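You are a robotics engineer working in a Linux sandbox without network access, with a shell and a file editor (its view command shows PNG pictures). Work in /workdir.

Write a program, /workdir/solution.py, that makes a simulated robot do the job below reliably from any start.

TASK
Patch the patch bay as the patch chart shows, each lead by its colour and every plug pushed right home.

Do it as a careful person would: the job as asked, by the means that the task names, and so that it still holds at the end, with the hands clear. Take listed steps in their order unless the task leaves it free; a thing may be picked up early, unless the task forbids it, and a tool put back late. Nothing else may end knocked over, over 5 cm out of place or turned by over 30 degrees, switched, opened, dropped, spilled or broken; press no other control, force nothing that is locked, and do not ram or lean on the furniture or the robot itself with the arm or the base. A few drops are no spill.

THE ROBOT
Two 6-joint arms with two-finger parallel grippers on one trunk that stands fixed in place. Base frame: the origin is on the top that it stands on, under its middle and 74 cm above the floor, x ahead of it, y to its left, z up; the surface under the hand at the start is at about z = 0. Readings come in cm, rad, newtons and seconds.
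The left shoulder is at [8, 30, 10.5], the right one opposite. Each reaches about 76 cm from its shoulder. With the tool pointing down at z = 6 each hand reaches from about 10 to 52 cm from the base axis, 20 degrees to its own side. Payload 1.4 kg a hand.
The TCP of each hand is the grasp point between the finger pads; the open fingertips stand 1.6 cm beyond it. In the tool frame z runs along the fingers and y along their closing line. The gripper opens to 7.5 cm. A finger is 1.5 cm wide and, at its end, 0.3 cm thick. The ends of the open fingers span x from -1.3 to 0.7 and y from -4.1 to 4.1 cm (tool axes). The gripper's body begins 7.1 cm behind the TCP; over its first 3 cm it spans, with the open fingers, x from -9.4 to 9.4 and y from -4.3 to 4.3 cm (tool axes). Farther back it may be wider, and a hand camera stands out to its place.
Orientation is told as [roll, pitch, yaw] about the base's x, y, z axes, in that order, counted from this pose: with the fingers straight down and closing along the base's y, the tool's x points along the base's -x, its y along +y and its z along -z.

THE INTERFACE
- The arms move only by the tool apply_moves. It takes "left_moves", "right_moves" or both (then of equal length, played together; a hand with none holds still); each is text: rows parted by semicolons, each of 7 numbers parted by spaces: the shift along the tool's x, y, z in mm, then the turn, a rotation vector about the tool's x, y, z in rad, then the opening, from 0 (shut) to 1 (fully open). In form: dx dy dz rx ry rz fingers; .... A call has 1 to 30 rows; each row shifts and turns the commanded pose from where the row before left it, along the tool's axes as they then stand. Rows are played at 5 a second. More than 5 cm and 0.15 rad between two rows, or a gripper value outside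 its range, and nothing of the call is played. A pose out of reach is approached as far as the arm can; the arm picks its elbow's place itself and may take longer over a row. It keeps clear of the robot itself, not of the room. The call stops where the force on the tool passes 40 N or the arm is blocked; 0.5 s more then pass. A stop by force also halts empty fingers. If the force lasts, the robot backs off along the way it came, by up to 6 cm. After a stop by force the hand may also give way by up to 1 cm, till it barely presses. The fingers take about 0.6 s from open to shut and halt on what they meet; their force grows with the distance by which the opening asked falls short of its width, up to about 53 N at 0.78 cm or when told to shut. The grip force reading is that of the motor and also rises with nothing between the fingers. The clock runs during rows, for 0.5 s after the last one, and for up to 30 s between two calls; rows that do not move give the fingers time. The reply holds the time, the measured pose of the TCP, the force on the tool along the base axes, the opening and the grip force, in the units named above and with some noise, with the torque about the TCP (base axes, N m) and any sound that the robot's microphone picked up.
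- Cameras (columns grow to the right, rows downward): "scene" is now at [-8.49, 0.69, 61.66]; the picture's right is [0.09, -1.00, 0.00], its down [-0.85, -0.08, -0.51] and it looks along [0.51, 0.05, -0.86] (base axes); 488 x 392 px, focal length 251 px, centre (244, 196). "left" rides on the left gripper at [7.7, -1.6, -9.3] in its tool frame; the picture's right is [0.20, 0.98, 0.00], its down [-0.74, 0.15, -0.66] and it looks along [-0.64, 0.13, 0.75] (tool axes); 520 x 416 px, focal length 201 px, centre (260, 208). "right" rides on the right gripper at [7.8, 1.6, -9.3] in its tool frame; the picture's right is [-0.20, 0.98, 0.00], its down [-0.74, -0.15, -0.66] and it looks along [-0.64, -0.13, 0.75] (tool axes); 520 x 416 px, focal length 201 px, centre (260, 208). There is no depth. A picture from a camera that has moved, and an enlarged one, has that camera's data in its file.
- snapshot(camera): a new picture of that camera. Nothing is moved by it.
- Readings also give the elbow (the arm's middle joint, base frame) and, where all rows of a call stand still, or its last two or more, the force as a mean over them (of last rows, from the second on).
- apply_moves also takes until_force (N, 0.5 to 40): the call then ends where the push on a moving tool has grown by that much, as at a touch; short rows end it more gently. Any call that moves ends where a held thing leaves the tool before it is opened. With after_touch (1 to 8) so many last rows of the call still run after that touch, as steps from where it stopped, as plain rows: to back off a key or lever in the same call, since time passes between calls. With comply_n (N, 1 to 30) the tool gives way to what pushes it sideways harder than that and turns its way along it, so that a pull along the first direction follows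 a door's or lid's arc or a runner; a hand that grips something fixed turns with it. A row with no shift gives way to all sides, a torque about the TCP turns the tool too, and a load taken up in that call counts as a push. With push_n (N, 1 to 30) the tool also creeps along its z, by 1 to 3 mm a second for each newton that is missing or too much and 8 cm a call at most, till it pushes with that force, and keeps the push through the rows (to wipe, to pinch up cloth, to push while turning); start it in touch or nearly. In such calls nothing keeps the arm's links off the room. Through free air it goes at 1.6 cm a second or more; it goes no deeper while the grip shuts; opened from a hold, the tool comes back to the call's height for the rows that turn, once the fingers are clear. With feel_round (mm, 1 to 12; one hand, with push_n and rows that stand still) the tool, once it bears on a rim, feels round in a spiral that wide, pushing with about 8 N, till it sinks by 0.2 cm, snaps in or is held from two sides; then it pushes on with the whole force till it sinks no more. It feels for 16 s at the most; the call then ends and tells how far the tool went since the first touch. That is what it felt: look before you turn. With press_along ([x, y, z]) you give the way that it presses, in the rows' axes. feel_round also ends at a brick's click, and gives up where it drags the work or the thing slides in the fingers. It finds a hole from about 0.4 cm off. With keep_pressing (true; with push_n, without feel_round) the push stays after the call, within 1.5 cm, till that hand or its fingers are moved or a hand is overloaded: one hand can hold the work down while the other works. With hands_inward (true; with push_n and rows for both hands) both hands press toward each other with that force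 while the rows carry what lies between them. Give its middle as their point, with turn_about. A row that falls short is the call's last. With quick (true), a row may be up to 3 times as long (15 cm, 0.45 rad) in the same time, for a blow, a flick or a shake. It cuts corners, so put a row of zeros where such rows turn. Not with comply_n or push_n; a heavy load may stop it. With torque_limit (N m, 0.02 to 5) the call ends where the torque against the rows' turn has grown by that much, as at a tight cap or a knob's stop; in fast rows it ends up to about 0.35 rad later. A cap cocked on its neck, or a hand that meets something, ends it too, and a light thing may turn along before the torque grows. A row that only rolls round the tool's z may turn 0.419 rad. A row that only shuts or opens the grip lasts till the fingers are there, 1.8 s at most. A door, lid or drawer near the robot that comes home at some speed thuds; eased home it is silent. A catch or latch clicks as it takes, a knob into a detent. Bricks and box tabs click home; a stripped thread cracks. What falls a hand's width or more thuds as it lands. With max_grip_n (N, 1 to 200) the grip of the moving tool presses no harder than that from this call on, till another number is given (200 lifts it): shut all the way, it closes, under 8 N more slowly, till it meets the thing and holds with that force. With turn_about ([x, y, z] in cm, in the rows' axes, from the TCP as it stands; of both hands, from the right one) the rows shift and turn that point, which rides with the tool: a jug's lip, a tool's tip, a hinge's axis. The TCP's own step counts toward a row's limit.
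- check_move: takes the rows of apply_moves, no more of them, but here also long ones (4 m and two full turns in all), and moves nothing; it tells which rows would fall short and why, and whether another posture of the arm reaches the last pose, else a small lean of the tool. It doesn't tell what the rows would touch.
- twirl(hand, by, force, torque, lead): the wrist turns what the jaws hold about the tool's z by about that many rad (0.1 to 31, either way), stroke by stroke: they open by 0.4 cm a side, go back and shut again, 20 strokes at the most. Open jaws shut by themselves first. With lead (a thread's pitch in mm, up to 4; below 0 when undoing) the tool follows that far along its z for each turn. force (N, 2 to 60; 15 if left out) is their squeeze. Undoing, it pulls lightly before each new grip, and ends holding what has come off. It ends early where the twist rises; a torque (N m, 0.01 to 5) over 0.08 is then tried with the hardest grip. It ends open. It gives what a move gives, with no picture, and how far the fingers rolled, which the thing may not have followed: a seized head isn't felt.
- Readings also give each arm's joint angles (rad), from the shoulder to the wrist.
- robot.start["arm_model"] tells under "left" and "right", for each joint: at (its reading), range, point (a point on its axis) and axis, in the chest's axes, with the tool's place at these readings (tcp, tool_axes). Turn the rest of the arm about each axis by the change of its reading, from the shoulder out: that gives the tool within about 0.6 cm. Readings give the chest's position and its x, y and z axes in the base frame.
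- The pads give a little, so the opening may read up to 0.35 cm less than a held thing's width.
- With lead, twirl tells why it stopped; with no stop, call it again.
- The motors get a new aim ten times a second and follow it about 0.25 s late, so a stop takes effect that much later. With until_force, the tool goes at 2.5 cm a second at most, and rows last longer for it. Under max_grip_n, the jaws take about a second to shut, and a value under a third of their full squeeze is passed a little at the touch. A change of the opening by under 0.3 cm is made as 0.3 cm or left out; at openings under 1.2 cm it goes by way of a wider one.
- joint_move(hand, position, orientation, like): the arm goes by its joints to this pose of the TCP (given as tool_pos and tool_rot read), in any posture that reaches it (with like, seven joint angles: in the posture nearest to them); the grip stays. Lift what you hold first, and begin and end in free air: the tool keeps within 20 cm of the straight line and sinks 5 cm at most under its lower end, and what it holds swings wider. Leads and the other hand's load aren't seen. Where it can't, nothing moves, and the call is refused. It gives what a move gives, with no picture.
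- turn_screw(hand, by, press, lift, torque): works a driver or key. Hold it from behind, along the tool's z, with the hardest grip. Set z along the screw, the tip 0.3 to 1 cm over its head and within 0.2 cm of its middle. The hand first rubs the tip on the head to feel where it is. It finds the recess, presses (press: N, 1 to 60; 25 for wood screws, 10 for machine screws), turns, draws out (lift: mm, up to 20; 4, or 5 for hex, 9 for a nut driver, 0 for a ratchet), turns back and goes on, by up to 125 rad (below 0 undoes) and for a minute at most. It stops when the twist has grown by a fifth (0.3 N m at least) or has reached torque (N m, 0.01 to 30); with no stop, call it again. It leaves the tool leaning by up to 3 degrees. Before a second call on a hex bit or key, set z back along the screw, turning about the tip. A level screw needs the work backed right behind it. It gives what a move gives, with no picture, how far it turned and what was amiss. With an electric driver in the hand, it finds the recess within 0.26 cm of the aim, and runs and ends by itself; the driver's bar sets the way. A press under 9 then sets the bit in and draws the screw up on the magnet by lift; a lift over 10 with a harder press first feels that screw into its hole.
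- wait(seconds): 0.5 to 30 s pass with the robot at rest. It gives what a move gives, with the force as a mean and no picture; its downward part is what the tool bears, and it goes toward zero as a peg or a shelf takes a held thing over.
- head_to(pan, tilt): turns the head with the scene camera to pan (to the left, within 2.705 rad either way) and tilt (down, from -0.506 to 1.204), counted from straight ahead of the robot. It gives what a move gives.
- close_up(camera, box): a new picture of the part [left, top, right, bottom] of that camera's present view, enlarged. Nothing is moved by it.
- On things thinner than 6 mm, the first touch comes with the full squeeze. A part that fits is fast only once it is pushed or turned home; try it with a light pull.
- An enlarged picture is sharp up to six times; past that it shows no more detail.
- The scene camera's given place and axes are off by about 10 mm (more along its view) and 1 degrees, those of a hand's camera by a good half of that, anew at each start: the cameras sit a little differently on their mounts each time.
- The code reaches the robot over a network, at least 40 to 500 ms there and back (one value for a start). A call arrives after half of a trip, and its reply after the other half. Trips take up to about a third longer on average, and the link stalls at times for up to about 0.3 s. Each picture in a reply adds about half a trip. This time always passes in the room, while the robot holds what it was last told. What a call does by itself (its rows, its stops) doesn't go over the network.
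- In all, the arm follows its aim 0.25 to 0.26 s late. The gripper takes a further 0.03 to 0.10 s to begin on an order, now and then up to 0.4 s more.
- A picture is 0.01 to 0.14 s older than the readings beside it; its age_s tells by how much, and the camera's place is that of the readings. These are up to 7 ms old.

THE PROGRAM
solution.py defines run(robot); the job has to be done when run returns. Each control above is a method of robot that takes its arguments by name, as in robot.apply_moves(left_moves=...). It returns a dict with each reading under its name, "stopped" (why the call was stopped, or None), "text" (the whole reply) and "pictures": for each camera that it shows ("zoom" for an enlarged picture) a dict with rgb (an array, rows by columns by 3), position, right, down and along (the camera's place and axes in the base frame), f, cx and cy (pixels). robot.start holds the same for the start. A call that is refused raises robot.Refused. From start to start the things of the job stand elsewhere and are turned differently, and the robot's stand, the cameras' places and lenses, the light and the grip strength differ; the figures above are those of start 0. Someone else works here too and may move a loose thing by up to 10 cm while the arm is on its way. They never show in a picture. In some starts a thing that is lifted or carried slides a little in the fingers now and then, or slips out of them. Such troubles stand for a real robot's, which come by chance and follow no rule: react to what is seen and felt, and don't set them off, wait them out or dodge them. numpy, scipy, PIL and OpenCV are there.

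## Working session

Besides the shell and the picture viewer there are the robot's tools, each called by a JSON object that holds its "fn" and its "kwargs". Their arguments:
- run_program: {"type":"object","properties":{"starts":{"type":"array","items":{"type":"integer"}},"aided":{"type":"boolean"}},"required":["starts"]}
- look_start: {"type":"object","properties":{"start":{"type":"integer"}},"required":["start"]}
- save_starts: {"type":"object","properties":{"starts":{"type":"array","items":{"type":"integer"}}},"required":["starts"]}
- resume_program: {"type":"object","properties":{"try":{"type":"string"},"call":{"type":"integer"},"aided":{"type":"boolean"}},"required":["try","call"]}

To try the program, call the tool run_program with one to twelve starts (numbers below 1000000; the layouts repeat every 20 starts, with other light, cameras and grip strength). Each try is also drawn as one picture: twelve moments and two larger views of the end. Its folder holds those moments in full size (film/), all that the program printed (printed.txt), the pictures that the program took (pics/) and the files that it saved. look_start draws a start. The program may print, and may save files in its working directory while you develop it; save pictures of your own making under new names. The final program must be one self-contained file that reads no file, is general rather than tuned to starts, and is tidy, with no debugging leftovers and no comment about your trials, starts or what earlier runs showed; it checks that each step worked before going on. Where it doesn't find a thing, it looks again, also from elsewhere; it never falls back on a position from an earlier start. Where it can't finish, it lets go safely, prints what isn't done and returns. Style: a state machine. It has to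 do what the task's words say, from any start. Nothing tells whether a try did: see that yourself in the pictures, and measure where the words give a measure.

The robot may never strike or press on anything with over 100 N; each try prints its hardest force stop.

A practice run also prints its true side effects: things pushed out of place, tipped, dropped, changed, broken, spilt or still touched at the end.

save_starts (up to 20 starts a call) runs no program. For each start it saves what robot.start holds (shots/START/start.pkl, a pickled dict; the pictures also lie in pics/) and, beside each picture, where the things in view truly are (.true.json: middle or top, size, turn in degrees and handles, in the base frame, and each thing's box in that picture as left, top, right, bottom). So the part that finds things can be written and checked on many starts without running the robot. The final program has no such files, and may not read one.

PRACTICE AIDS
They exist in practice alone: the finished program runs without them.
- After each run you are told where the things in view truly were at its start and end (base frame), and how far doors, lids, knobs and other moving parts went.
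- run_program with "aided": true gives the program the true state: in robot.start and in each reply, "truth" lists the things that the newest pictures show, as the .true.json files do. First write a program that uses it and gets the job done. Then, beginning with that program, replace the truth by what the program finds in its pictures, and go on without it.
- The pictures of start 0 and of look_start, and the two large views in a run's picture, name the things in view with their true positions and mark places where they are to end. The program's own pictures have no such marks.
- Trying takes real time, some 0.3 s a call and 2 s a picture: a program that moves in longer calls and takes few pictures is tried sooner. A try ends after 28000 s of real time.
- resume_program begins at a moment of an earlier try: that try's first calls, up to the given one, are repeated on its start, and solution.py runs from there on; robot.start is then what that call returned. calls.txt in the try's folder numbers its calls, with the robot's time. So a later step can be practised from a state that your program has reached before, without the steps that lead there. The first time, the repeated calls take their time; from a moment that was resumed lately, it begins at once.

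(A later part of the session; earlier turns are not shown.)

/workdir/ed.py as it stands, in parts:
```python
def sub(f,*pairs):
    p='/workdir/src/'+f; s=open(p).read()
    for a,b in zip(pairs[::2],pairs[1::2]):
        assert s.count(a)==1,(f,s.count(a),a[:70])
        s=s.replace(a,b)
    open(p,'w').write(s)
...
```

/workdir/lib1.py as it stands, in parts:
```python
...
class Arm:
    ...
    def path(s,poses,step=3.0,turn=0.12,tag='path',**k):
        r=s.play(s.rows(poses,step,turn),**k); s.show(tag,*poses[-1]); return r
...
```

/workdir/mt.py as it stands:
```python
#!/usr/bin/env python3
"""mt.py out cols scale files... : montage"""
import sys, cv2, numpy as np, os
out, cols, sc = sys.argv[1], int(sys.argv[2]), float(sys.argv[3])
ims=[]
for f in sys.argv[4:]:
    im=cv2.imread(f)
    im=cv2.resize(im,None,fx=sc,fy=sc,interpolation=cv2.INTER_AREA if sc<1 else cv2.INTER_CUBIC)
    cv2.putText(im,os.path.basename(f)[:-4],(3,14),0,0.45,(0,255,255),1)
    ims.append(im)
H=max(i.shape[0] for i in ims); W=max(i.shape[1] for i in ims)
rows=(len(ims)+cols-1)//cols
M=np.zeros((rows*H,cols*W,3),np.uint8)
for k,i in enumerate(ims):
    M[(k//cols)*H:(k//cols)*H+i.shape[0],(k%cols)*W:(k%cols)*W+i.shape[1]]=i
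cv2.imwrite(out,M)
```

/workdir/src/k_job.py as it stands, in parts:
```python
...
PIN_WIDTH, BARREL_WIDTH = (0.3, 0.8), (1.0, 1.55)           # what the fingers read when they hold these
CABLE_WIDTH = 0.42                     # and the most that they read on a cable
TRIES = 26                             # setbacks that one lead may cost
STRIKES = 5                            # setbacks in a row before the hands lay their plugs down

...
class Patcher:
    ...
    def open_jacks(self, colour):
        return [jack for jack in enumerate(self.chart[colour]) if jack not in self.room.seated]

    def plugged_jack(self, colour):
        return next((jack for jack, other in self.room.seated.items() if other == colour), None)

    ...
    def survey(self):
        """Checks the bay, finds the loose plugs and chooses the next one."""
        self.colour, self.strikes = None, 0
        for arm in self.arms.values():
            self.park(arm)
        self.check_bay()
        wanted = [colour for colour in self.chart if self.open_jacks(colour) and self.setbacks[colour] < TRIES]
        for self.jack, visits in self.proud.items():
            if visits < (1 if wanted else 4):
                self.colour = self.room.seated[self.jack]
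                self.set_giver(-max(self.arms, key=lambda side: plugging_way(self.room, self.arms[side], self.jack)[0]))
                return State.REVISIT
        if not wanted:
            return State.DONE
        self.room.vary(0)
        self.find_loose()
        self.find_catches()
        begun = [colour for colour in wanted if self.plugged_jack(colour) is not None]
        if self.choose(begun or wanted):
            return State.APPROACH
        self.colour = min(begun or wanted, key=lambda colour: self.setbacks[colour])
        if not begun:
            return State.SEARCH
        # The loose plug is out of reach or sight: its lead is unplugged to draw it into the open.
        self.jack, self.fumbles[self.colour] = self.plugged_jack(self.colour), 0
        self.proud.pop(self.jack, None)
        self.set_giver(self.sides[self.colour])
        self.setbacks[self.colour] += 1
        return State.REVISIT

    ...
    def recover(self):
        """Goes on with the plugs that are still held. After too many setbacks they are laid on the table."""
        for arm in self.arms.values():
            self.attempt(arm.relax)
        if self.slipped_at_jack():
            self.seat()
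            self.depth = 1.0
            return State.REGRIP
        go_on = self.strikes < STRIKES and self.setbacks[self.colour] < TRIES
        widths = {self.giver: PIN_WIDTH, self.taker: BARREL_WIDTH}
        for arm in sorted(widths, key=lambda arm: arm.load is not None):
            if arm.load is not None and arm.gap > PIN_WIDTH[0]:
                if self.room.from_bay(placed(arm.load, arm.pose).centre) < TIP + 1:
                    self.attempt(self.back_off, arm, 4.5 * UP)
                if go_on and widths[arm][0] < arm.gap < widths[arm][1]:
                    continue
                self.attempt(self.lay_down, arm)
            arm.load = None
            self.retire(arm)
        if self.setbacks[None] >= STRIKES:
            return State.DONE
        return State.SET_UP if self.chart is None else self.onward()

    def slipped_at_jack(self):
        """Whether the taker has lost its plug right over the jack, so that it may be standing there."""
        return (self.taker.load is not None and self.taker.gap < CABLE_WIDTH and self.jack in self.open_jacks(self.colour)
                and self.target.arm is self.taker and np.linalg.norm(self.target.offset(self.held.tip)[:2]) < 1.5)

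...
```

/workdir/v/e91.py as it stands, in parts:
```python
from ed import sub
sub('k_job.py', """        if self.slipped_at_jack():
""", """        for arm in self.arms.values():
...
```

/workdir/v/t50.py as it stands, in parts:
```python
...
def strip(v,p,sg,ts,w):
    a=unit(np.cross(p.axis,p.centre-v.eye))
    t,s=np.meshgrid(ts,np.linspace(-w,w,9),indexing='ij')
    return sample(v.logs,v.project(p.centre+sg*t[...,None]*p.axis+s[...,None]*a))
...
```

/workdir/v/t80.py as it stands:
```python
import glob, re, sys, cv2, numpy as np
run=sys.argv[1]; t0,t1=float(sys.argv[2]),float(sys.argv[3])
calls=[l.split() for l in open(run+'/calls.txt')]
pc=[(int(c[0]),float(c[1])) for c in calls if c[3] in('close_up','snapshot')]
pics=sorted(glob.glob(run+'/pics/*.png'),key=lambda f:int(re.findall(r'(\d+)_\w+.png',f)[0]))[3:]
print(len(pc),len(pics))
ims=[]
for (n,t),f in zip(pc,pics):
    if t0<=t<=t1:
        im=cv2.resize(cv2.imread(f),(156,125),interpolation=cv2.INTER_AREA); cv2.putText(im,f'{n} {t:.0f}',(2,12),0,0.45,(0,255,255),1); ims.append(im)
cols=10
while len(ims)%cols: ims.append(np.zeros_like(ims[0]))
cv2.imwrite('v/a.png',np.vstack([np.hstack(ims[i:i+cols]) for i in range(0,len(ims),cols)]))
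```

```bash
cd /workdir && cp final_047.py solution.py; for s in 309 313; do echo == $s; grep -n "=====\|SETBACK" runs/052_start$s/log.txt | sed -n '8,24p' | cut -c1-150; done; n=$(grep -n "===== ENTER" runs/052_start309/log.txt | head -1 | cut -d: -f1); sed -n "$n,+62p" runs/052_start309/log.txt | cut -c1-210; rm -f v/a.png; python3 v/t80.py runs/052_start309 108 175; cp v/a.png v/b309.png;  python3 v/t80.py runs/052_start313 105 160; cp v/a.png v/b313.png; python3 -c "
import cv2,numpy as np
cv2.imwrite('v/a.png',np.vstack([cv2.imread('v/b309.png'),cv2.imread('v/b313.png')]))"
```

```text
== 309
79:===== APPROACH yellow None 87.50
84:===== PICK yellow None 97.70
93:===== AIM yellow None 104.80
108:===== ENTER yellow (0 2) 112.20
130:SETBACK ENTER the yellow plug has left the fingers
131:===== RECOVER yellow (0 2) 123.40
134:===== REGRIP yellow (0 2) 125.00
151:SETBACK REGRIP the left hand hasn't got the yellow plug: its fingers are 0.0 cm apart
152:===== RECOVER yellow (0 2) 137.10
158:===== OFFER yellow (0 2) 144.90
161:===== TAKE yellow (0 2) 147.90
185:===== DRAW yellow (0 2) 171.30
196:===== APPROACH yellow (0 2) 187.70
201:===== PICK yellow (0 2) 198.30
210:===== AIM yellow (0 2) 206.20
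225:===== ENTER yellow (0 2) 212.50
259:===== PRESS yellow (0 2) 226.10
== 313
79:===== APPROACH yellow None 93.90
84:===== PICK yellow None 105.10
93:===== AIM yellow None 112.70
108:===== ENTER yellow (0 2) 119.90
149:SETBACK ENTER the yellow plug has left the fingers
150:===== RECOVER yellow (0 2) 141.60
158:===== OFFER yellow (0 2) 152.90
161:===== TAKE yellow (0 2) 156.60
181:===== DRAW yellow (0 2) 178.60
193:===== APPROACH yellow (0 2) 198.50
194:SETBACK APPROACH the yellow plug lies where the right hand cannot take it
195:===== RECOVER yellow (0 2) 198.50
198:===== DRAW yellow (0 2) 206.90
210:===== APPROACH yellow (0 2) 229.40
211:SETBACK APPROACH the yellow plug lies where the right hand cannot take it
212:===== RECOVER yellow (0 2) 229.40
===== ENTER yellow (0 2) 112.20
follow 0.89 stayed
  pic 21 jack
jack True 7.70 0.47 tip [ 0.17 -0.31  6.99] root [ 0.16 -0.3   9.99] skew [-4.77 -2.33 -0.03]
  mv 115.2 l [32.75 10.35 13.34] lag [0.03 0.2  0.  ] F [ 3 -3  2] gap 1.25
follow 0.78 stayed
  pic 22 held
held unclear 0.70 0.97
follow 0.78 stayed
  pic 23 jack
jack True 6.60 0.03 tip [-0.09 -0.16  2.32] root [-0.12 -0.15  5.32] skew [-4.52 -2.61 -0.05]
  mv 117.6 l [32.81 10.43 11.72] lag [ 0.05  0.16 -0.67] F [0 0 1] gap 1.25
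follow 0.97 stayed
  pic 24 jack
jack True 4.40 0.07 tip [-0.06 -0.04  0.71] root [-0.05 -0.04  3.71] skew [-4.56 -2.8  -0.06]
  mv 119.8 l [32.95 10.4   9.94] lag [-0.17  0.14 -0.69] F [ 0 -1  3] gap 1.25
follow 0.87 stayed
  pic 25 jack
jack True 12.70 0.06 tip [ 0.15 -0.01 -1.08] root [ 0.14 -0.01  1.92] skew [-4.65 -2.82 -0.05]
  mv 121.1 l [32.93 10.37  9.94] lag [-0.15  0.17 -0.69] F [0 0 3] gap 2.26
  mv 122.3 l [32.92 10.31 13.13] lag [0.01 0.06 0.68] F [ 1  0 -3] gap 2.26
  mv 123.4 l [32.91 10.36 13.36] lag [ 0.04 -0.01  0.45] F [0 1 0] gap 0.22
SETBACK ENTER the yellow plug has left the fingers
===== RECOVER yellow (0 2) 123.40
  mv 124.3 l [33.02 10.33 13.35] lag [-0.11  0.03  0.01] F [-3  2  0] gap 0.22
  mv 125.0 r [ 21.5  -10.57  11.78] lag [0.   0.01 0.03] F [-2 -1 -1] gap 0.50
===== REGRIP yellow (0 2) 125.00
  mv 125.8 l [33.05 10.21 13.4 ] lag [-0.07  0.07 -0.05] F [ 5 -4  3] gap 0.22
  mv 126.9 l [33.07 10.21 13.4 ] lag [-0.09  0.07 -0.05] F [0 0 1] gap 2.53
  pic 26 jack
jack True 6.50 0.04 skew [-4.48 -2.87 -0.06]
  mv 129.1 l [33.04 10.35  9.65] lag [-0.08  0.2  -0.58] F [-1 -1  1] gap 2.53
  mv 130.2 l [33.02 10.36  9.44] lag [-0.06  0.19 -0.37] F [-1  0  2] gap 0.00
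  mv 131.4 l [33.01 10.37  9.4 ] lag [-0.05  0.18 -0.33] F [ 0 -1  2] gap 3.50
  pic 27 jack
jack True 4.20 0.04 skew [-4.56 -2.99 -0.06]
  mv 132.5 l [33.   10.4   9.42] lag [ 0.14  0.09 -0.  ] F [-3  2 -2] gap 3.50
  mv 133.7 l [33.06 10.47  9.39] lag [ 0.06 -0.01  0.02] F [-2  1 -1] gap 0.00
  mv 134.8 l [33.05 10.43  9.4 ] lag [0.07 0.03 0.01] F [-2  2 -2] gap 3.50
  pic 28 jack
jack True 4.20 0.07 skew [-4.64 -3.06 -0.06]
  mv 136.0 l [33.09 10.22  9.07] lag [-0.29  0.15 -0.56] F [ 1 -1  2] gap 3.50
  mv 137.1 l [33.05 10.17  9.06] lag [-0.25  0.2  -0.55] F [ 1 -1  2] gap 0.00
SETBACK REGRIP the left hand hasn't got the yellow plug: its fingers are 0.0 cm apart
===== RECOVER yellow (0 2) 137.10
  mv 138.0 l [33.13 10.13  9.06] lag [-0.08  0.04  0.  ] F [ 3 -4  2] gap 0.00
  mv 138.7 r [ 21.49 -10.55  11.79] lag [0. 0. 0.] F [-1 -1  0] gap 0.50
  mv 139.9 l [33.12 10.09  9.07] lag [-0.07  0.08 -0.01] F [-1  1 -1] gap 2.50
  mv 141.3 l [30.38  9.99 13.37] lag [0.02 0.06 0.6 ] F [ 0  1 -3] gap 2.50
  mv 144.9 l [25.73 30.14 32.12] lag [ 0.14 -0.15 -0.1 ] F [ 0 -3  1] gap 2.50
===== OFFER yellow (0 2) 144.90
meeting [20. -9. 12.] -70
  mv 147.9 r [20.05 -9.09 12.02] lag [-0.13  0.02  0.02] F [0 1 2] gap 0.50
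===== TAKE yellow (0 2) 147.90
  mv 152.6 l [19.01 -3.52 13.66] lag [ 0.36 -0.39  0.32] F [-1  3 -2] gap 7.50
sight (0.90 0.90 0.85 0.89) [0.03 1.02 0.55] [ 0.01 -0.21 -0.98] (62 64 71 76 80 67 66 62 58)
  pic 29 offer
offer [-3.68  0.74  2.57] [0.52 0.03 0.85]
  mv 155.1 l [19.99 -4.68 14.01] lag [ 0.8  -0.33  0.5 ] F [-3  4 -3] gap 3.50
sight (0.87 0.87 0.75 0.73) [0.32 0.11 0.11] [ 0.   -0.19 -0.98] (49 55 62 72 76 63 62 55 53)
  pic 30 offer
offer [-2.5   0.59  1.74] [0.52 0.   0.85]
  mv 157.8 l [20.68 -6.32 14.07] lag [ 1.11 -1.01  0.93] F [-3  5 -3] gap 3.50
77 77
45 45
```

View /workdir/v/a.png

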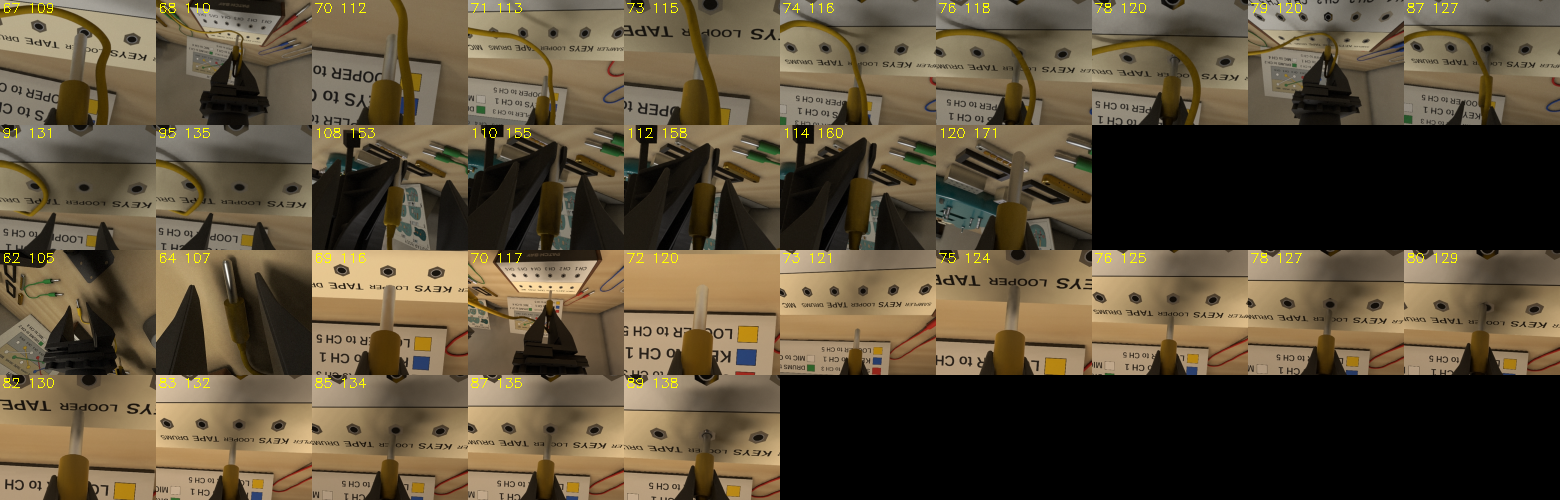

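```bash
cd /workdir && python3 - <<'E'
import glob, os, time, collections
R=collections.defaultdict(list)
for d in sorted(glob.glob('runs/0[345]*_start*')):
    try:
        L=open(d+'/calls.txt').read().strip().split('\n'); t=float(L[-1].split()[1])
        ok='All leads' in open(d+'/printed.txt').read()
        R[d[5:8]].append((t,ok,os.path.getmtime(d+'/solution.py'),os.path.getmtime(d+'/film.png'), d[14:]))
    except Exception as e: pass
for k,v in R.items():
    print(k, time.strftime('%H:%M',time.gmtime(max(x[3] for x in v))), len(v), [f"{x[4]}:{x[0]:.0f}{'' if x[1] else 'F'}" for x in sorted(v)[::-1][:7]])
E
ls -l --time-style=full-iso runs/047_start311/pics | sed -n '2p;$p'
```

```text
030 00:00 1 ['0:121F']
031 00:00 4 ['0:771F', '1:733F', '13:640F', '10:321F']
033 00:00 4 ['21:1308F', '20:1092F', '33:778F', '30:727F']
034 00:00 4 ['41:413F', '49:406F', '54:323F', '44:284F']
035 00:00 4 ['45:120F', '42:108F', '44:67F', '49:58F']
036 00:00 4 ['61:1144F', '55:874F', '69:791F', '52:699F']
037 00:00 4 ['53:179F', '56:166F', '51:107F', '50:94F']
038 00:00 4 ['64:1290F', '72:1164F', '70:839F', '75:808F']
039 00:00 4 ['81:1281F', '84:1174F', '85:984F', '86:850F']
040 00:00 4 ['106:1542F', '107:1374F', '119:1318F', '118:1107F']
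041 00:00 4 ['108:2124F', '102:2100F', '117:1661F', '112:858F']
042 00:00 4 ['122:1759', '120:1338', '121:1099', '123:1024']
043 00:00 8 ['128:2316F', '131:2027', '133:1702', '135:1554', '136:1157', '134:1052', '130:924']
044 00:00 7 ['148:416F', '108:412F', '133:366', '128:220', '131:196', '134:193', '123:176']
045 00:00 7 ['108:545F', '168:531F', '148:522F', '128:282', '208:276', '188:235', '136:194']
046 00:00 6 ['288:616', '108:471', '268:306', '168:304', '228:265', '248:255']
047 00:00 10 ['308:1733', '311:1703', '313:1402', '305:1396', '307:1387', '304:1329', '306:1305']
048 00:00 1 ['309:123F']
049 00:00 1 ['307:728F']
050 00:00 1 ['307:737F']
051 00:00 1 ['307:741F']
052 00:00 4 ['309:262F', '313:238F', '310:172F', '306:162F']
-rw-r--r-- 1 agent agent    196 1970-01-01 00:00:00.000000000 +0000 000_left.json
-rw-r--r-- 1 agent agent 246300 1970-01-01 00:00:00.000000000 +0000 998_zoom.png
```

```bash
cd /workdir && cat > v/e92.py <<'E'
from ed import sub
sub('k_job.py', "self.taker.gap < CABLE_WIDTH and self.jack in", "self.taker.gap < BARREL_WIDTH[0] and self.jack in")
sub('k_job.py', """STRIKES = 5   """, """PATIENCE = 3000                        # seconds after which no further try is begun
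STRIKES = 5   """)
sub('k_job.py', """    def plugged_jack(self, colour):
""", """    def worth_trying(self, colour):
        return self.setbacks[colour] < TRIES and self.link.readings['clock'] < PATIENCE

    def plugged_jack(self, colour):
""")
sub('k_job.py', "if self.open_jacks(colour) and self.setbacks[colour] < TRIES]", "if self.open_jacks(colour) and self.worth_trying(colour)]")
sub('k_job.py', "go_on = self.strikes < STRIKES and self.setbacks[self.colour] < TRIES", "go_on = self.strikes < STRIKES and self.worth_trying(self.colour)")
E
PYTHONPATH=. python3 v/e92.py && ./build.sh final && python3 v/unused.py | tail -5; awk 'length>140' solution.py | wc -l; diff final_047.py solution.py; grep -n "note(\|mark(\|DBG" solution.py | head -3; cp solution.py final_053.py; md5sum solution.py
```

```text
once: ['enter', 'press', 'approach', 'set_up', 'regrip', 'release', 'recover', 'revisit', 'survey', 'offer']
stored only: set()
undefined: set()
0
1288c1288
<         give = Pose(place, tool_axes(swing - 90 * side, 75 - lean))
---
>         give = Pose(place, tool_axes(swing - 90 * side, min(75 - lean, 90)))
1293c1293
<     raise Setback('there is no room to hand the plug over')
---
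>     raise Setback('there is no room to hand the plug over', 3)
1476a1477
>         yaws = range(-45, 46, 3) if last is None else range(-87, 88, 3)
1479c1480
<                 poses = [Pose(np.array([32, 0, PANEL_Z]), about_z(a)) for a in range(-45, 46, 3)]
---
>                 poses = [Pose(np.array([32, 0, PANEL_Z]), about_z(a)) for a in yaws]
1777a1779
> PATIENCE = 3000                        # seconds after which no further try is begun
1852a1855,1857
>     def worth_trying(self, colour):
>         return self.setbacks[colour] < TRIES and self.link.readings['clock'] < PATIENCE
> 
1956c1961
<         wanted = [colour for colour in self.chart if self.open_jacks(colour) and self.setbacks[colour] < TRIES]
---
>         wanted = [colour for colour in self.chart if self.open_jacks(colour) and self.worth_trying(colour)]
2337c2342
<         self.target = Target(self.taker, self.room, self.print_, self.jack)
---
>         self.target, self.link.snapped = Target(self.taker, self.room, self.print_, self.jack), False
2378c2383
<         self.link.snapped, self.regripped, aside = False, False, np.zeros(3)
---
>         self.regripped, aside = False, np.zeros(3)
2387c2392
<                 self.room.seated[self.jack], self.proud[self.jack], arm.load = self.colour, 0, None
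---
>                 self.seat()
2446a2452,2454
>     def seat(self):
>         self.room.seated[self.jack], self.proud[self.jack], self.taker.load = self.colour, 0, None
> 
2500c2508,2514
<         go_on = self.strikes < STRIKES and self.setbacks[self.colour] < TRIES
---
>         for arm in self.arms.values():
>             self.attempt(arm.relax)
>         if self.slipped_at_jack():
>             self.seat()
>             self.depth = 1.0
>             return State.REGRIP
>         go_on = self.strikes < STRIKES and self.worth_trying(self.colour)
2503d2516
<             self.attempt(arm.relax)
2514a2528,2532
> 
>     def slipped_at_jack(self):
>         """Whether the taker has lost its plug right over the jack, so that it may be standing there."""
>         return (self.taker.load is not None and self.taker.gap < BARREL_WIDTH[0] and self.jack in self.open_jacks(self.colour)
>                 and self.target.arm is self.taker and np.linalg.norm(self.target.offset(self.held.tip)[:2]) < 1.5)
caa3633ed1166118128d636a9cb1166e  solution.py
```

{"fn": "run_program", "kwargs": {"starts": [314,315,316,317,318,319,320,321,322,323]}}

```text
start 314: the program ran to its end; ended at 1333 s after 748 calls; force stops 2, the hardest at 40 N; side effects: none; picture: runs/053_start314/film.png
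truly, at the start (base frame, cm): red lead middle [41.0, 25.0, 0.3]; red plug middle [29.4, 23.8, 0.7], turned -73.0 degrees; red plug middle [30.7, 19.6, 0.7], turned -73.0 degrees; blue lead middle [28.9, 28.0, 0.3]; blue plug middle [17.3, 27.2, 0.7], turned -75.0 degrees; blue plug middle [18.4, 22.9, 0.7], turned -75.0 degrees; yellow lead middle [43.4, -22.9, 0.3]; yellow plug middle [32.6, -18.6, 0.7], turned -101.0 degrees; yellow plug middle [31.8, -22.9, 0.7], turned -100.0 degrees; green lead middle [32.4, -27.8, 0.3]; green plug middle [20.8, -28.8, 0.7], turned -74.0 degrees; green plug middle [22.0, -33.1, 0.7], turned -74.0 degrees; white lead middle [36.2, 39.1, 0.3]; white plug middle [25.3, 43.3, 0.7], turned -100.0 degrees; white plug middle [24.6, 38.9, 0.7], turned -100.0 degrees; tailpiece middle [43.1, -39.0, 0.7], turned -90.0 degrees
truly, at the end (base frame, cm): red lead middle [35.2, 6.0, 9.1]; red plug middle [29.7, 1.3, 6.4], turned 133.0 degrees; red plug middle [32.4, 10.3, 6.4], turned -124.0 degrees; blue lead middle [29.9, 6.1, 9.3]; blue plug middle [33.5, 6.4, 6.4], turned 116.0 degrees; blue plug middle [27.6, 9.0, 6.4], turned -124.0 degrees; yellow lead middle [34.0, -0.9, 8.8]; yellow plug middle [31.8, -6.5, 6.4], turned -15.0 degrees; yellow plug middle [34.5, 2.6, 6.4], turned 65.0 degrees; green lead middle [29.3, -0.9, 8.4]; green plug middle [36.7, -5.1, 6.5], turned -16.0 degrees; green plug middle [28.7, 5.1, 6.4], turned 52.0 degrees; white lead middle [35.2, -7.2, 9.5]; white plug middle [37.8, -9.0, 6.4], turned 122.0 degrees; white plug middle [30.8, -2.6, 6.4], turned -124.0 degrees; guitar bridge middle [30.5, -39.0, 0.7], turned -90.0 degrees
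Chart (back jack, front jack): {'red': (1, 3), 'blue': (2, 1), 'yellow': (3, 5), 'green': (5, 2), 'white': (6, 4)}
PICK: the yellow plug lies where the right hand cannot take it
PICK: the yellow plug lies where the right hand cannot take it
APPROACH: the yellow plug lies where the right hand cannot take it
PULL: the white plug doesn't go home
All leads are patched.

start 315: the program ran to its end; ended at 1489 s after 868 calls; force stops 0; side effects: none; picture: runs/053_start315/film.png
truly, at the start (base frame, cm): red lead middle [38.1, 19.7, 0.3]; red plug middle [26.8, 16.9, 0.7], turned -63.0 degrees; red plug middle [28.8, 13.0, 0.7], turned -63.0 degrees; blue lead middle [50.7, 24.5, 0.3]; blue plug middle [40.7, 30.0, 0.7], turned -109.0 degrees; blue plug middle [38.9, 25.7, 0.7], turned -108.0 degrees; yellow lead middle [49.5, -23.9, 0.3]; yellow plug middle [37.7, -22.8, 0.7], turned -74.0 degrees; yellow plug middle [38.9, -27.0, 0.7], turned -74.0 degrees; green lead middle [33.9, -27.8, 0.3]; green plug middle [22.9, -26.7, 0.7], turned -54.0 degrees; green plug middle [25.5, -30.3, 0.7], turned -54.0 degrees; white lead middle [33.2, 30.9, 0.3]; white plug middle [21.8, 30.3, 0.7], turned -76.0 degrees; white plug middle [22.5, 25.9, 0.7], turned -76.0 degrees; tailpiece middle [43.1, -44.0, 0.7], turned -90.0 degrees
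truly, at the end (base frame, cm): red lead middle [33.6, -0.8, 9.1]; red plug middle [27.4, -2.9, 6.4], turned 131.0 degrees; red plug middle [32.9, 4.8, 6.4], turned 173.0 degrees; blue lead middle [29.4, 2.6, 9.1]; blue plug middle [32.6, 0.8, 6.4], turned 124.0 degrees; blue plug middle [28.0, 5.1, 6.4], turned -106.0 degrees; yellow lead middle [25.3, -8.1, 10.0]; yellow plug middle [26.8, -10.8, 6.4], turned 129.0 degrees; yellow plug middle [32.4, -3.2, 6.4], turned 127.0 degrees; green lead middle [33.3, -3.6, 9.1]; green plug middle [31.8, -11.2, 6.4], turned -113.0 degrees; green plug middle [27.7, 1.1, 6.4], turned 35.0 degrees; white lead middle [31.5, -10.7, 10.0]; white plug middle [31.5, -15.2, 6.4], turned 97.0 degrees; white plug middle [27.1, -6.8, 6.4], turned -116.0 degrees; guitar bridge middle [30.5, -44.0, 0.7], turned -90.0 degrees
Chart (back jack, front jack): {'red': (1, 3), 'blue': (2, 1), 'yellow': (3, 5), 'green': (5, 2), 'white': (6, 4)}
APPROACH: the green plug lies where the right hand cannot take it
APPROACH: the green plug isn't where it was seen
APPROACH: the green plug lies where the right hand cannot take it
APPROACH: the green plug lies where the right hand cannot take it
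APPROACH: the green plug lies where the right hand cannot take it
AIM: a move was cut short: out of reach
AIM: something holds the right hand back
AIM: something holds the right hand back
RECOVER: a move was cut short: out of reach
All leads are patched.

start 316: the program ran to its end; ended at 1416 s after 816 calls; force stops 0; side effects: none; picture: runs/053_start316/film.png
truly, at the start (base frame, cm): red lead middle [49.3, 16.3, 0.3]; red plug middle [41.6, 19.8, 0.7], turned -115.0 degrees; red plug middle [39.8, 15.8, 0.7], turned -115.0 degrees; blue lead middle [39.4, 19.4, 0.3]; blue plug middle [28.5, 23.6, 0.7], turned -100.0 degrees; blue plug middle [27.8, 19.2, 0.7], turned -100.0 degrees; yellow lead middle [50.9, -27.1, 0.3]; yellow plug middle [39.5, -24.7, 0.7], turned -91.0 degrees; yellow plug middle [39.4, -29.1, 0.7], turned -91.0 degrees; green lead middle [37.3, -25.4, 0.3]; green plug middle [26.0, -27.9, 0.7], turned -67.0 degrees; green plug middle [27.8, -32.0, 0.7], turned -67.0 degrees; white lead middle [27.9, 30.6, 0.3]; white plug middle [16.4, 30.9, 0.7], turned -102.0 degrees; tailpiece middle [43.1, -44.0, 0.7], turned -90.0 degrees; guitar bridge middle [30.5, -44.0, 0.7], turned -90.0 degrees
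truly, at the end (base frame, cm): red lead middle [32.2, 0.9, 8.9]; red plug middle [26.0, 0.1, 6.4], turned 113.0 degrees; red plug middle [31.6, 7.7, 6.4], turned -85.0 degrees; blue lead middle [33.0, 6.0, 11.5]; blue plug middle [31.3, 3.7, 6.4], turned 120.0 degrees; blue plug middle [26.6, 8.0, 6.4], turned 178.0 degrees; yellow lead middle [28.6, -4.1, 8.6]; yellow plug middle [25.4, -7.9, 6.4], turned -83.0 degrees; yellow plug middle [31.0, -0.3, 6.4], turned 45.0 degrees; green lead middle [27.6, -2.3, 9.1]; green plug middle [30.4, -8.3, 6.4], turned 41.0 degrees; green plug middle [26.3, 4.1, 6.4], turned 53.0 degrees; white lead middle [30.9, -7.6, 9.8]; white plug middle [25.7, -3.9, 6.4], turned -9.0 degrees; white plug middle [30.1, -12.3, 6.4], turned 119.0 degrees; guitar bridge middle [30.5, -44.0, 0.7], turned -90.0 degrees
Chart (back jack, front jack): {'red': (1, 3), 'blue': (2, 1), 'yellow': (3, 5), 'green': (5, 2), 'white': (6, 4)}
TAKE: the left hand doesn't get round the green plug
TAKE: a move was cut short: out of reach
RECOVER: a move was cut short: out of reach
PULL: the white plug doesn't go home
All leads are patched.

start 317: the program ran to its end; ended at 1479 s after 1016 calls; force stops 0; side effects: none; picture: runs/053_start317/film.png
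truly, at the start (base frame, cm): red lead middle [43.1, 22.6, 0.3]; red plug middle [32.2, 25.4, 0.7], turned -94.0 degrees; red plug middle [31.9, 21.0, 0.7], turned -94.0 degrees; blue lead middle [28.5, 28.5, 0.5]; blue plug middle [17.0, 29.9, 0.7], turned -88.0 degrees; blue plug middle [17.2, 25.5, 0.7], turned -88.0 degrees; yellow lead middle [52.5, -20.1, 0.3]; yellow plug middle [41.7, -15.6, 0.7], turned -102.0 degrees; yellow plug middle [40.8, -19.9, 0.7], turned -102.0 degrees; green lead middle [52.1, -29.1, 0.3]; green plug middle [40.7, -27.0, 0.7], turned -89.0 degrees; green plug middle [40.8, -31.4, 0.7], turned -89.0 degrees; white lead middle [28.7, 34.2, 0.3]; tailpiece middle [43.1, -39.0, 0.7], turned -90.0 degrees; guitar bridge middle [30.5, -39.0, 0.7], turned -90.0 degrees; pickup ring middle [42.7, -45.3, 0.5], turned -90.0 degrees
truly, at the end (base frame, cm): red lead middle [32.2, 6.6, 8.8]; red plug middle [26.3, 3.8, 6.5], turned 109.0 degrees; red plug middle [30.3, 12.3, 6.4], turned -161.0 degrees; blue lead middle [30.8, 12.9, 9.1]; blue plug middle [25.4, 11.7, 6.4], turned 75.0 degrees; blue plug middle [30.8, 8.3, 6.4], turned 160.0 degrees; yellow lead middle [29.0, 1.6, 8.9]; yellow plug middle [27.2, -4.2, 6.4], turned -56.0 degrees; yellow plug middle [31.3, 4.3, 6.4], turned 68.0 degrees; green lead middle [28.5, 2.9, 8.6]; green plug middle [32.2, -3.6, 6.4], turned -40.0 degrees; green plug middle [25.8, 7.7, 6.4], turned 78.0 degrees; white lead middle [29.5, -4.9, 8.9]; white plug middle [32.6, -7.6, 6.4], turned 115.0 degrees; white plug middle [26.7, -0.2, 6.6], turned -174.0 degrees; guitar bridge middle [30.5, -39.0, 0.7], turned -90.0 degrees
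Chart (back jack, front jack): {'red': (1, 3), 'blue': (2, 1), 'yellow': (3, 5), 'green': (5, 2), 'white': (6, 4)}
PULL: the white plug doesn't go home
PULL: the white plug doesn't go home
PULL: the white plug doesn't go home
TAKE: a move was cut short: out of reach
TAKE: the right hand doesn't get round the blue plug
TAKE: the right hand doesn't get round the blue plug
TAKE: a move was cut short: out of reach
APPROACH: the blue plug isn't where it was seen
All leads are patched.

start 318: the program ran to its end; ended at 1547 s after 1009 calls; force stops 3, the hardest at 40 N; side effects: none; picture: runs/053_start318/film.png
truly, at the start (base frame, cm): red lead middle [45.9, 21.2, 0.9]; red plug middle [39.3, 25.8, 0.7], turned -91.0 degrees; red plug middle [39.3, 21.4, 0.7], turned -91.0 degrees; blue lead middle [27.1, 17.2, 0.3]; blue plug middle [16.9, 20.6, 0.7], turned -113.0 degrees; blue plug middle [15.2, 16.6, 0.7], turned -113.0 degrees; yellow lead middle [45.0, -25.2, 0.3]; yellow plug middle [36.1, -17.7, 0.7], turned -120.0 degrees; yellow plug middle [34.0, -21.5, 0.7], turned -120.0 degrees; green lead middle [36.3, -25.3, 1.0]; green plug middle [24.9, -26.7, 0.7], turned -72.0 degrees; green plug middle [26.2, -30.9, 0.7], turned -72.0 degrees; white lead middle [28.4, 38.9, 0.3]; tailpiece middle [43.1, -39.0, 0.7], turned -90.0 degrees; guitar bridge middle [30.5, -39.0, 0.7], turned -90.0 degrees; pickup ring middle [42.7, -45.3, 0.5], turned -90.0 degrees
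truly, at the end (base frame, cm): red lead middle [31.5, 8.3, 8.4]; red plug middle [30.8, 13.2, 6.6], turned 24.0 degrees; red plug middle [29.4, 3.9, 6.4], turned 64.0 degrees; blue lead middle [31.0, 14.5, 9.1]; blue plug middle [26.2, 11.2, 6.4], turned 162.0 degrees; blue plug middle [32.4, 9.5, 6.4], turned 137.0 degrees; yellow lead middle [38.3, 0.9, 10.8]; yellow plug middle [34.0, 5.9, 6.4], turned 97.0 degrees; yellow plug middle [32.6, -3.5, 6.4], turned 140.0 degrees; green lead middle [29.2, 2.6, 9.5]; green plug middle [37.2, -1.5, 6.4], turned -56.0 degrees; green plug middle [27.8, 7.5, 6.4], turned 83.0 degrees; white lead middle [36.8, -1.6, 16.3]; white plug middle [38.8, -5.1, 6.4], turned -103.0 degrees; white plug middle [31.0, 0.2, 6.4], turned -58.0 degrees; guitar bridge middle [30.5, -39.0, 0.7], turned -90.0 degrees
Chart (back jack, front jack): {'red': (1, 3), 'blue': (2, 1), 'yellow': (3, 5), 'green': (5, 2), 'white': (6, 4)}
STRETCH: the red lead springs back
DRAW: something holds the left hand back
RECOVER: a move was cut short: stopped in row 3 (left hand): the arm was blocked (forearm on something outside); the commanded pose is now the measured one
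STRETCH: the right hand misses the loose red plug
STRETCH: the right hand misses the loose red plug
PULL: the red plug doesn't go home
PULL: the red plug doesn't go home
PULL: the red plug doesn't go home
PICK: the white plug isn't under the hand
All leads are patched.

start 319: the program ran to its end; ended at 1186 s after 807 calls; force stops 2, the hardest at 40 N; side effects: none; picture: runs/053_start319/film.png
truly, at the start (base frame, cm): red lead middle [42.8, 22.8, 0.3]; red plug middle [31.2, 21.8, 0.7], turned -74.0 degrees; red plug middle [32.4, 17.5, 0.7], turned -74.0 degrees; blue lead middle [43.9, 31.3, 0.3]; blue plug middle [32.3, 32.3, 0.7], turned -84.0 degrees; blue plug middle [32.8, 28.0, 0.7], turned -84.0 degrees; yellow lead middle [30.4, -7.9, 0.3]; yellow plug middle [18.9, -9.9, 0.7], turned -69.0 degrees; yellow plug middle [20.5, -14.0, 0.7], turned -69.0 degrees; green lead middle [50.4, -28.7, 0.3]; green plug middle [40.9, -25.9, 0.7], turned -94.0 degrees; green plug middle [40.6, -30.3, 0.7], turned -94.0 degrees; white lead middle [33.4, 36.4, 0.3]; tailpiece middle [43.1, -39.0, 0.7], turned -90.0 degrees; guitar bridge middle [30.5, -39.0, 0.7], turned -90.0 degrees; pickup ring middle [42.7, -45.3, 0.5], turned -90.0 degrees
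truly, at the end (base frame, cm): red lead middle [37.5, 6.7, 8.9]; red plug middle [35.0, 1.0, 6.4], turned 123.0 degrees; red plug middle [38.5, 9.7, 6.4], turned -146.0 degrees; blue lead middle [36.3, 6.6, 9.4]; blue plug middle [39.2, 5.8, 6.4], turned 124.0 degrees; blue plug middle [33.6, 8.9, 6.4], turned -119.0 degrees; yellow lead middle [42.4, -3.6, 9.5]; yellow plug middle [36.3, -6.9, 6.4], turned -142.0 degrees; yellow plug middle [39.9, 1.9, 6.4], turned 40.0 degrees; green lead middle [38.3, -0.1, 8.2]; green plug middle [41.3, -6.0, 6.5], turned -167.0 degrees; green plug middle [34.3, 4.9, 6.4], turned 76.0 degrees; white lead middle [42.8, -5.2, 9.0]; white plug middle [42.0, -9.9, 6.4], turned 94.0 degrees; white plug middle [35.7, -3.0, 6.4], turned -55.0 degrees; guitar bridge middle [30.5, -39.0, 0.7], turned -90.0 degrees
Chart (back jack, front jack): {'red': (1, 3), 'blue': (2, 1), 'yellow': (3, 5), 'green': (5, 2), 'white': (6, 4)}
PULL: the green plug doesn't go home
PULL: the green plug doesn't go home
All leads are patched.

start 320: the program ran to its end; ended at 1040 s after 625 calls; force stops 0; side effects: none; picture: runs/053_start320/film.png
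truly, at the start (base frame, cm): red lead middle [45.4, 23.0, 0.3]; red plug middle [35.0, 24.9, 0.7], turned -80.0 degrees; red plug middle [35.7, 20.6, 0.7], turned -80.0 degrees; blue lead middle [33.9, 16.0, 0.3]; blue plug middle [24.6, 23.0, 0.7], turned -116.0 degrees; blue plug middle [22.7, 19.1, 0.7], turned -116.0 degrees; yellow lead middle [27.5, -20.2, 0.3]; yellow plug middle [16.5, -16.4, 0.7], turned -98.0 degrees; yellow plug middle [15.9, -20.7, 0.7], turned -98.0 degrees; green lead middle [40.2, -30.8, 0.3]; green plug middle [29.1, -27.3, 0.7], turned -97.0 degrees; green plug middle [28.6, -31.6, 0.7], turned -97.0 degrees; white lead middle [43.0, 34.5, 0.3]; white plug middle [33.2, 40.7, 0.7], turned -111.0 degrees; white plug middle [31.6, 36.6, 0.7], turned -111.0 degrees; tailpiece middle [43.1, -39.0, 0.7], turned -90.0 degrees
truly, at the end (base frame, cm): red lead middle [32.2, 7.4, 9.3]; red plug middle [32.2, 2.1, 6.4], turned 112.0 degrees; red plug middle [37.3, 10.1, 6.4], turned 152.0 degrees; blue lead middle [38.4, 11.5, 9.4]; blue plug middle [32.3, 10.1, 6.4], turned 171.0 degrees; blue plug middle [37.2, 6.1, 6.4], turned -89.0 degrees; yellow lead middle [34.3, -1.0, 9.0]; yellow plug middle [32.1, -5.9, 6.4], turned -57.0 degrees; yellow plug middle [37.2, 2.1, 6.4], turned 77.0 degrees; green lead middle [35.6, 2.6, 9.2]; green plug middle [37.1, -6.0, 6.4], turned -86.0 degrees; green plug middle [32.2, 6.1, 6.4], turned 88.0 degrees; white lead middle [34.5, -7.8, 9.5]; white plug middle [37.0, -10.0, 6.4], turned 90.0 degrees; white plug middle [32.1, -1.9, 6.4], turned -161.0 degrees; guitar bridge middle [30.5, -39.0, 0.7], turned -90.0 degrees
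Chart (back jack, front jack): {'red': (1, 3), 'blue': (2, 1), 'yellow': (3, 5), 'green': (5, 2), 'white': (6, 4)}
All leads are patched.

start 321: the program ran to its end; ended at 1110 s after 633 calls; force stops 0; side effects: none; picture: runs/053_start321/film.png
truly, at the start (base frame, cm): red lead middle [49.3, 16.9, 0.3]; red plug middle [38.4, 20.9, 0.7], turned -99.0 degrees; red plug middle [37.7, 16.5, 0.7], turned -99.0 degrees; blue lead middle [35.7, 20.7, 0.3]; blue plug middle [24.4, 23.4, 0.7], turned -92.0 degrees; blue plug middle [24.3, 19.0, 0.7], turned -92.0 degrees; yellow lead middle [44.9, -23.4, 0.3]; yellow plug middle [34.0, -21.5, 0.7], turned -69.0 degrees; yellow plug middle [35.5, -25.6, 0.7], turned -69.0 degrees; green lead middle [39.1, -36.0, 0.3]; green plug middle [28.8, -30.7, 0.7], turned -106.0 degrees; green plug middle [27.6, -34.9, 0.7], turned -106.0 degrees; white lead middle [51.6, 33.1, 0.3]; white plug middle [40.1, 34.3, 0.7], turned -85.0 degrees; white plug middle [40.5, 29.9, 0.7], turned -85.0 degrees; tailpiece middle [43.1, -44.0, 0.7], turned -90.0 degrees
truly, at the end (base frame, cm): red lead middle [40.7, 1.3, 9.1]; red plug middle [35.3, -0.9, 6.4], turned 94.0 degrees; red plug middle [41.2, 6.4, 6.4], turned -128.0 degrees; blue lead middle [39.6, 5.3, 9.4]; blue plug middle [40.7, 2.5, 6.4], turned 95.0 degrees; blue plug middle [36.2, 7.0, 6.4], turned -160.0 degrees; yellow lead middle [40.2, -9.6, 10.4]; yellow plug middle [40.2, -1.5, 6.4], turned -115.0 degrees; yellow plug middle [34.3, -8.8, 6.4], turned -103.0 degrees; green lead middle [42.5, -3.3, 12.1]; green plug middle [39.2, -9.5, 6.4], turned -53.0 degrees; green plug middle [35.8, 3.1, 6.4], turned 59.0 degrees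; white lead middle [41.0, -9.4, 9.4]; white plug middle [38.7, -13.4, 6.4], turned 110.0 degrees; white plug middle [34.8, -4.9, 6.4], turned -54.0 degrees; guitar bridge middle [30.5, -44.0, 0.7], turned -90.0 degrees
Chart (back jack, front jack): {'red': (1, 3), 'blue': (2, 1), 'yellow': (3, 5), 'green': (5, 2), 'white': (6, 4)}
All leads are patched.

start 322: the program ran to its end; ended at 1178 s after 672 calls; force stops 0; side effects: none; picture: runs/053_start322/film.png
truly, at the start (base frame, cm): red lead middle [38.8, 14.8, 0.3]; red plug middle [29.6, 21.9, 0.7], turned -117.0 degrees; red plug middle [27.6, 18.0, 0.7], turned -117.0 degrees; blue lead middle [53.9, 33.0, 0.3]; blue plug middle [42.4, 34.5, 0.7], turned -86.0 degrees; blue plug middle [42.6, 30.1, 0.7], turned -86.0 degrees; yellow lead middle [28.2, -6.4, 0.3]; yellow plug middle [16.6, -5.3, 0.7], turned -84.0 degrees; yellow plug middle [17.0, -9.7, 0.7], turned -84.0 degrees; green lead middle [52.4, -30.7, 0.3]; green plug middle [42.0, -25.6, 0.7], turned -105.0 degrees; green plug middle [40.8, -29.8, 0.7], turned -105.0 degrees; white lead middle [54.1, 39.7, 0.3]; white plug middle [43.2, 43.6, 0.7], turned -99.0 degrees; white plug middle [42.5, 39.2, 0.7], turned -99.0 degrees; tailpiece middle [43.1, -39.0, 0.7], turned -90.0 degrees
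truly, at the end (base frame, cm): red lead middle [32.1, 4.8, 8.6]; red plug middle [29.7, 9.5, 6.4], turned -5.0 degrees; red plug middle [28.9, 0.1, 6.4], turned -124.0 degrees; blue lead middle [28.9, 6.1, 8.8]; blue plug middle [31.5, 5.9, 6.4], turned 97.0 degrees; blue plug middle [25.3, 7.2, 6.4], turned -141.0 degrees; yellow lead middle [38.3, -3.7, 9.0]; yellow plug middle [32.6, -7.0, 6.4], turned 31.0 degrees; yellow plug middle [33.4, 2.4, 6.4], turned 46.0 degrees; green lead middle [32.3, -1.9, 9.6]; green plug middle [37.1, -4.7, 6.4], turned -65.0 degrees; green plug middle [27.1, 3.6, 6.4], turned 73.0 degrees; white lead middle [35.9, -6.1, 12.3]; white plug middle [38.9, -8.3, 6.4], turned 117.0 degrees; white plug middle [30.8, -3.5, 6.4], turned -107.0 degrees; guitar bridge middle [30.5, -39.0, 0.7], turned -90.0 degrees
Chart (back jack, front jack): {'red': (1, 3), 'blue': (2, 1), 'yellow': (3, 5), 'green': (5, 2), 'white': (6, 4)}
All leads are patched.

start 323: the program ran to its end; ended at 1180 s after 733 calls; force stops 0; side effects: none; picture: runs/053_start323/film.png
truly, at the start (base frame, cm): red lead middle [27.8, 14.2, 0.9]; red plug middle [21.3, 13.4, 0.7], turned -118.0 degrees; red plug middle [19.3, 9.6, 0.7], turned -118.0 degrees; blue lead middle [50.2, 29.6, 0.3]; blue plug middle [39.8, 34.8, 0.7], turned -106.0 degrees; blue plug middle [38.6, 30.6, 0.7], turned -106.0 degrees; yellow lead middle [29.4, -9.8, 0.3]; yellow plug middle [18.1, -12.6, 0.7], turned -65.0 degrees; yellow plug middle [20.0, -16.6, 0.7], turned -65.0 degrees; green lead middle [35.8, -32.5, 0.3]; green plug middle [25.3, -27.7, 0.7], turned -104.0 degrees; green plug middle [24.2, -31.9, 0.7], turned -104.0 degrees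; white lead middle [33.8, 22.9, 0.3]; white plug middle [25.3, 30.8, 0.7], turned -122.0 degrees; white plug middle [23.0, 27.1, 0.7], turned -122.0 degrees; tailpiece middle [43.1, -39.0, 0.7], turned -90.0 degrees
truly, at the end (base frame, cm): red lead middle [35.4, 3.0, 8.6]; red plug middle [32.7, 1.7, 6.4], turned 58.0 degrees; red plug middle [36.8, 10.2, 6.4], turned 68.0 degrees; blue lead middle [33.0, 5.8, 9.0]; blue plug middle [37.3, 6.2, 6.4], turned 61.0 degrees; blue plug middle [31.9, 9.7, 6.4], turned -119.0 degrees; yellow lead middle [38.9, -4.3, 9.3]; yellow plug middle [33.5, -6.3, 6.4], turned -146.0 degrees; yellow plug middle [37.7, 2.2, 6.4], turned 97.0 degrees; green lead middle [39.8, 2.8, 10.1]; green plug middle [38.5, -5.7, 6.4], turned -11.0 degrees; green plug middle [32.3, 5.7, 6.4], turned 86.0 degrees; white lead middle [40.6, -6.7, 12.5]; white plug middle [38.9, -9.7, 6.4], turned 123.0 degrees; white plug middle [33.1, -2.3, 6.4], turned 158.0 degrees; guitar bridge middle [30.5, -39.0, 0.7], turned -90.0 degrees
Chart (back jack, front jack): {'red': (1, 3), 'blue': (2, 1), 'yellow': (3, 5), 'green': (5, 2), 'white': (6, 4)}
PICK: the yellow plug lies where the right hand cannot take it
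STRETCH: the loose plug is too near the other hand
TAKE: the blue plug has left the fingers
All leads are patched.
```

```bash
cd /workdir; md5sum solution.py final_053.py; rm -f v/a.png; F=""; for s in 314 315 316 317 318 319 320 321 322 323; do f=$(ls -v runs/053_start$s/pics/*_zoom.png | tail -1); cp $f v/end$s.png; F="$F v/end$s.png"; done; python3 mt.py v/a.png 4 0.95 $F
cat > v/t81.py <<'E'
import numpy as np
J=np.array([[[x,10-4*c] for c in range(6)] for x in (2.5,-2.5)])
chart=dict(red=(0,2),blue=(1,0),yellow=(2,4),green=(4,1),white=(5,3))
D={314:[29.7,1.3,32.4,10.3,33.5,6.4,27.6,9.0,31.8,-6.5,34.5,2.6,36.7,-5.1,28.7,5.1,37.8,-9.0,30.8,-2.6],
315:[27.4,-2.9,32.9,4.8,32.6,.8,28,5.1,26.8,-10.8,32.4,-3.2,31.8,-11.2,27.7,1.1,31.5,-15.2,27.1,-6.8],
316:[26,.1,31.6,7.7,31.3,3.7,26.6,8,25.4,-7.9,31,-.3,30.4,-8.3,26.3,4.1,25.7,-3.9,30.1,-12.3],
317:[26.3,3.8,30.3,12.3,25.4,11.7,30.8,8.3,27.2,-4.2,31.3,4.3,32.2,-3.6,25.8,7.7,32.6,-7.6,26.7,-.2],
318:[30.8,13.2,29.4,3.9,26.2,11.2,32.4,9.5,34,5.9,32.6,-3.5,37.2,-1.5,27.8,7.5,38.8,-5.1,31,.2],
319:[35,1,38.5,9.7,39.2,5.8,33.6,8.9,36.3,-6.9,39.9,1.9,41.3,-6,34.3,4.9,42,-9.9,35.7,-3],
320:[32.2,2.1,37.3,10.1,32.3,10.1,37.2,6.1,32.1,-5.9,37.2,2.1,37.1,-6,32.2,6.1,37,-10,32.1,-1.9],
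321:[35.3,-.9,41.2,6.4,40.7,2.5,36.2,7,40.2,-1.5,34.3,-8.8,39.2,-9.5,35.8,3.1,38.7,-13.4,34.8,-4.9],
322:[29.7,9.5,28.9,.1,31.5,5.9,25.3,7.2,32.6,-7,33.4,2.4,37.1,-4.7,27.1,3.6,38.9,-8.3,30.8,-3.5],
323:[32.7,1.7,36.8,10.2,37.3,6.2,31.9,9.7,33.5,-6.3,37.7,2.2,38.5,-5.7,32.3,5.7,38.9,-9.7,33.1,-2.3]}
W=np.array([[J[0,a],J[1,b]] for a,b in chart.values()]).reshape(-1,2)
for s,v in D.items():
    P=np.array(v).reshape(5,2,2); best=[]
    for a in np.radians(np.arange(-40,40,.1)):
        R=np.array([[np.cos(a),-np.sin(a)],[np.sin(a),np.cos(a)]])
        Q=((W-W.mean(0))@R.T+P.reshape(-1,2).mean(0)).reshape(5,2,2)
        e=np.minimum(np.linalg.norm(Q-P,axis=2).max(1),np.linalg.norm(Q-P[:,::-1],axis=2).max(1)).max()
        best.append((e,np.degrees(a)))
    print(s,'worst plug off its chart jack %.2f cm, bay yaw %.1f'%min(best))
E
python3 v/t81.py
```

```text
caa3633ed1166118128d636a9cb1166e  solution.py
caa3633ed1166118128d636a9cb1166e  final_053.py
314 worst plug off its chart jack 0.07 cm, bay yaw 15.4
315 worst plug off its chart jack 0.06 cm, bay yaw -4.1
316 worst plug off its chart jack 0.05 cm, bay yaw -4.2
317 worst plug off its chart jack 0.05 cm, bay yaw 6.5
318 worst plug off its chart jack 0.04 cm, bay yaw 23.6
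319 worst plug off its chart jack 0.07 cm, bay yaw 10.0
320 worst plug off its chart jack 0.06 cm, bay yaw -0.7
321 worst plug off its chart jack 0.06 cm, bay yaw -7.1
322 worst plug off its chart jack 0.05 cm, bay yaw 27.4
323 worst plug off its chart jack 0.06 cm, bay yaw 5.9
```

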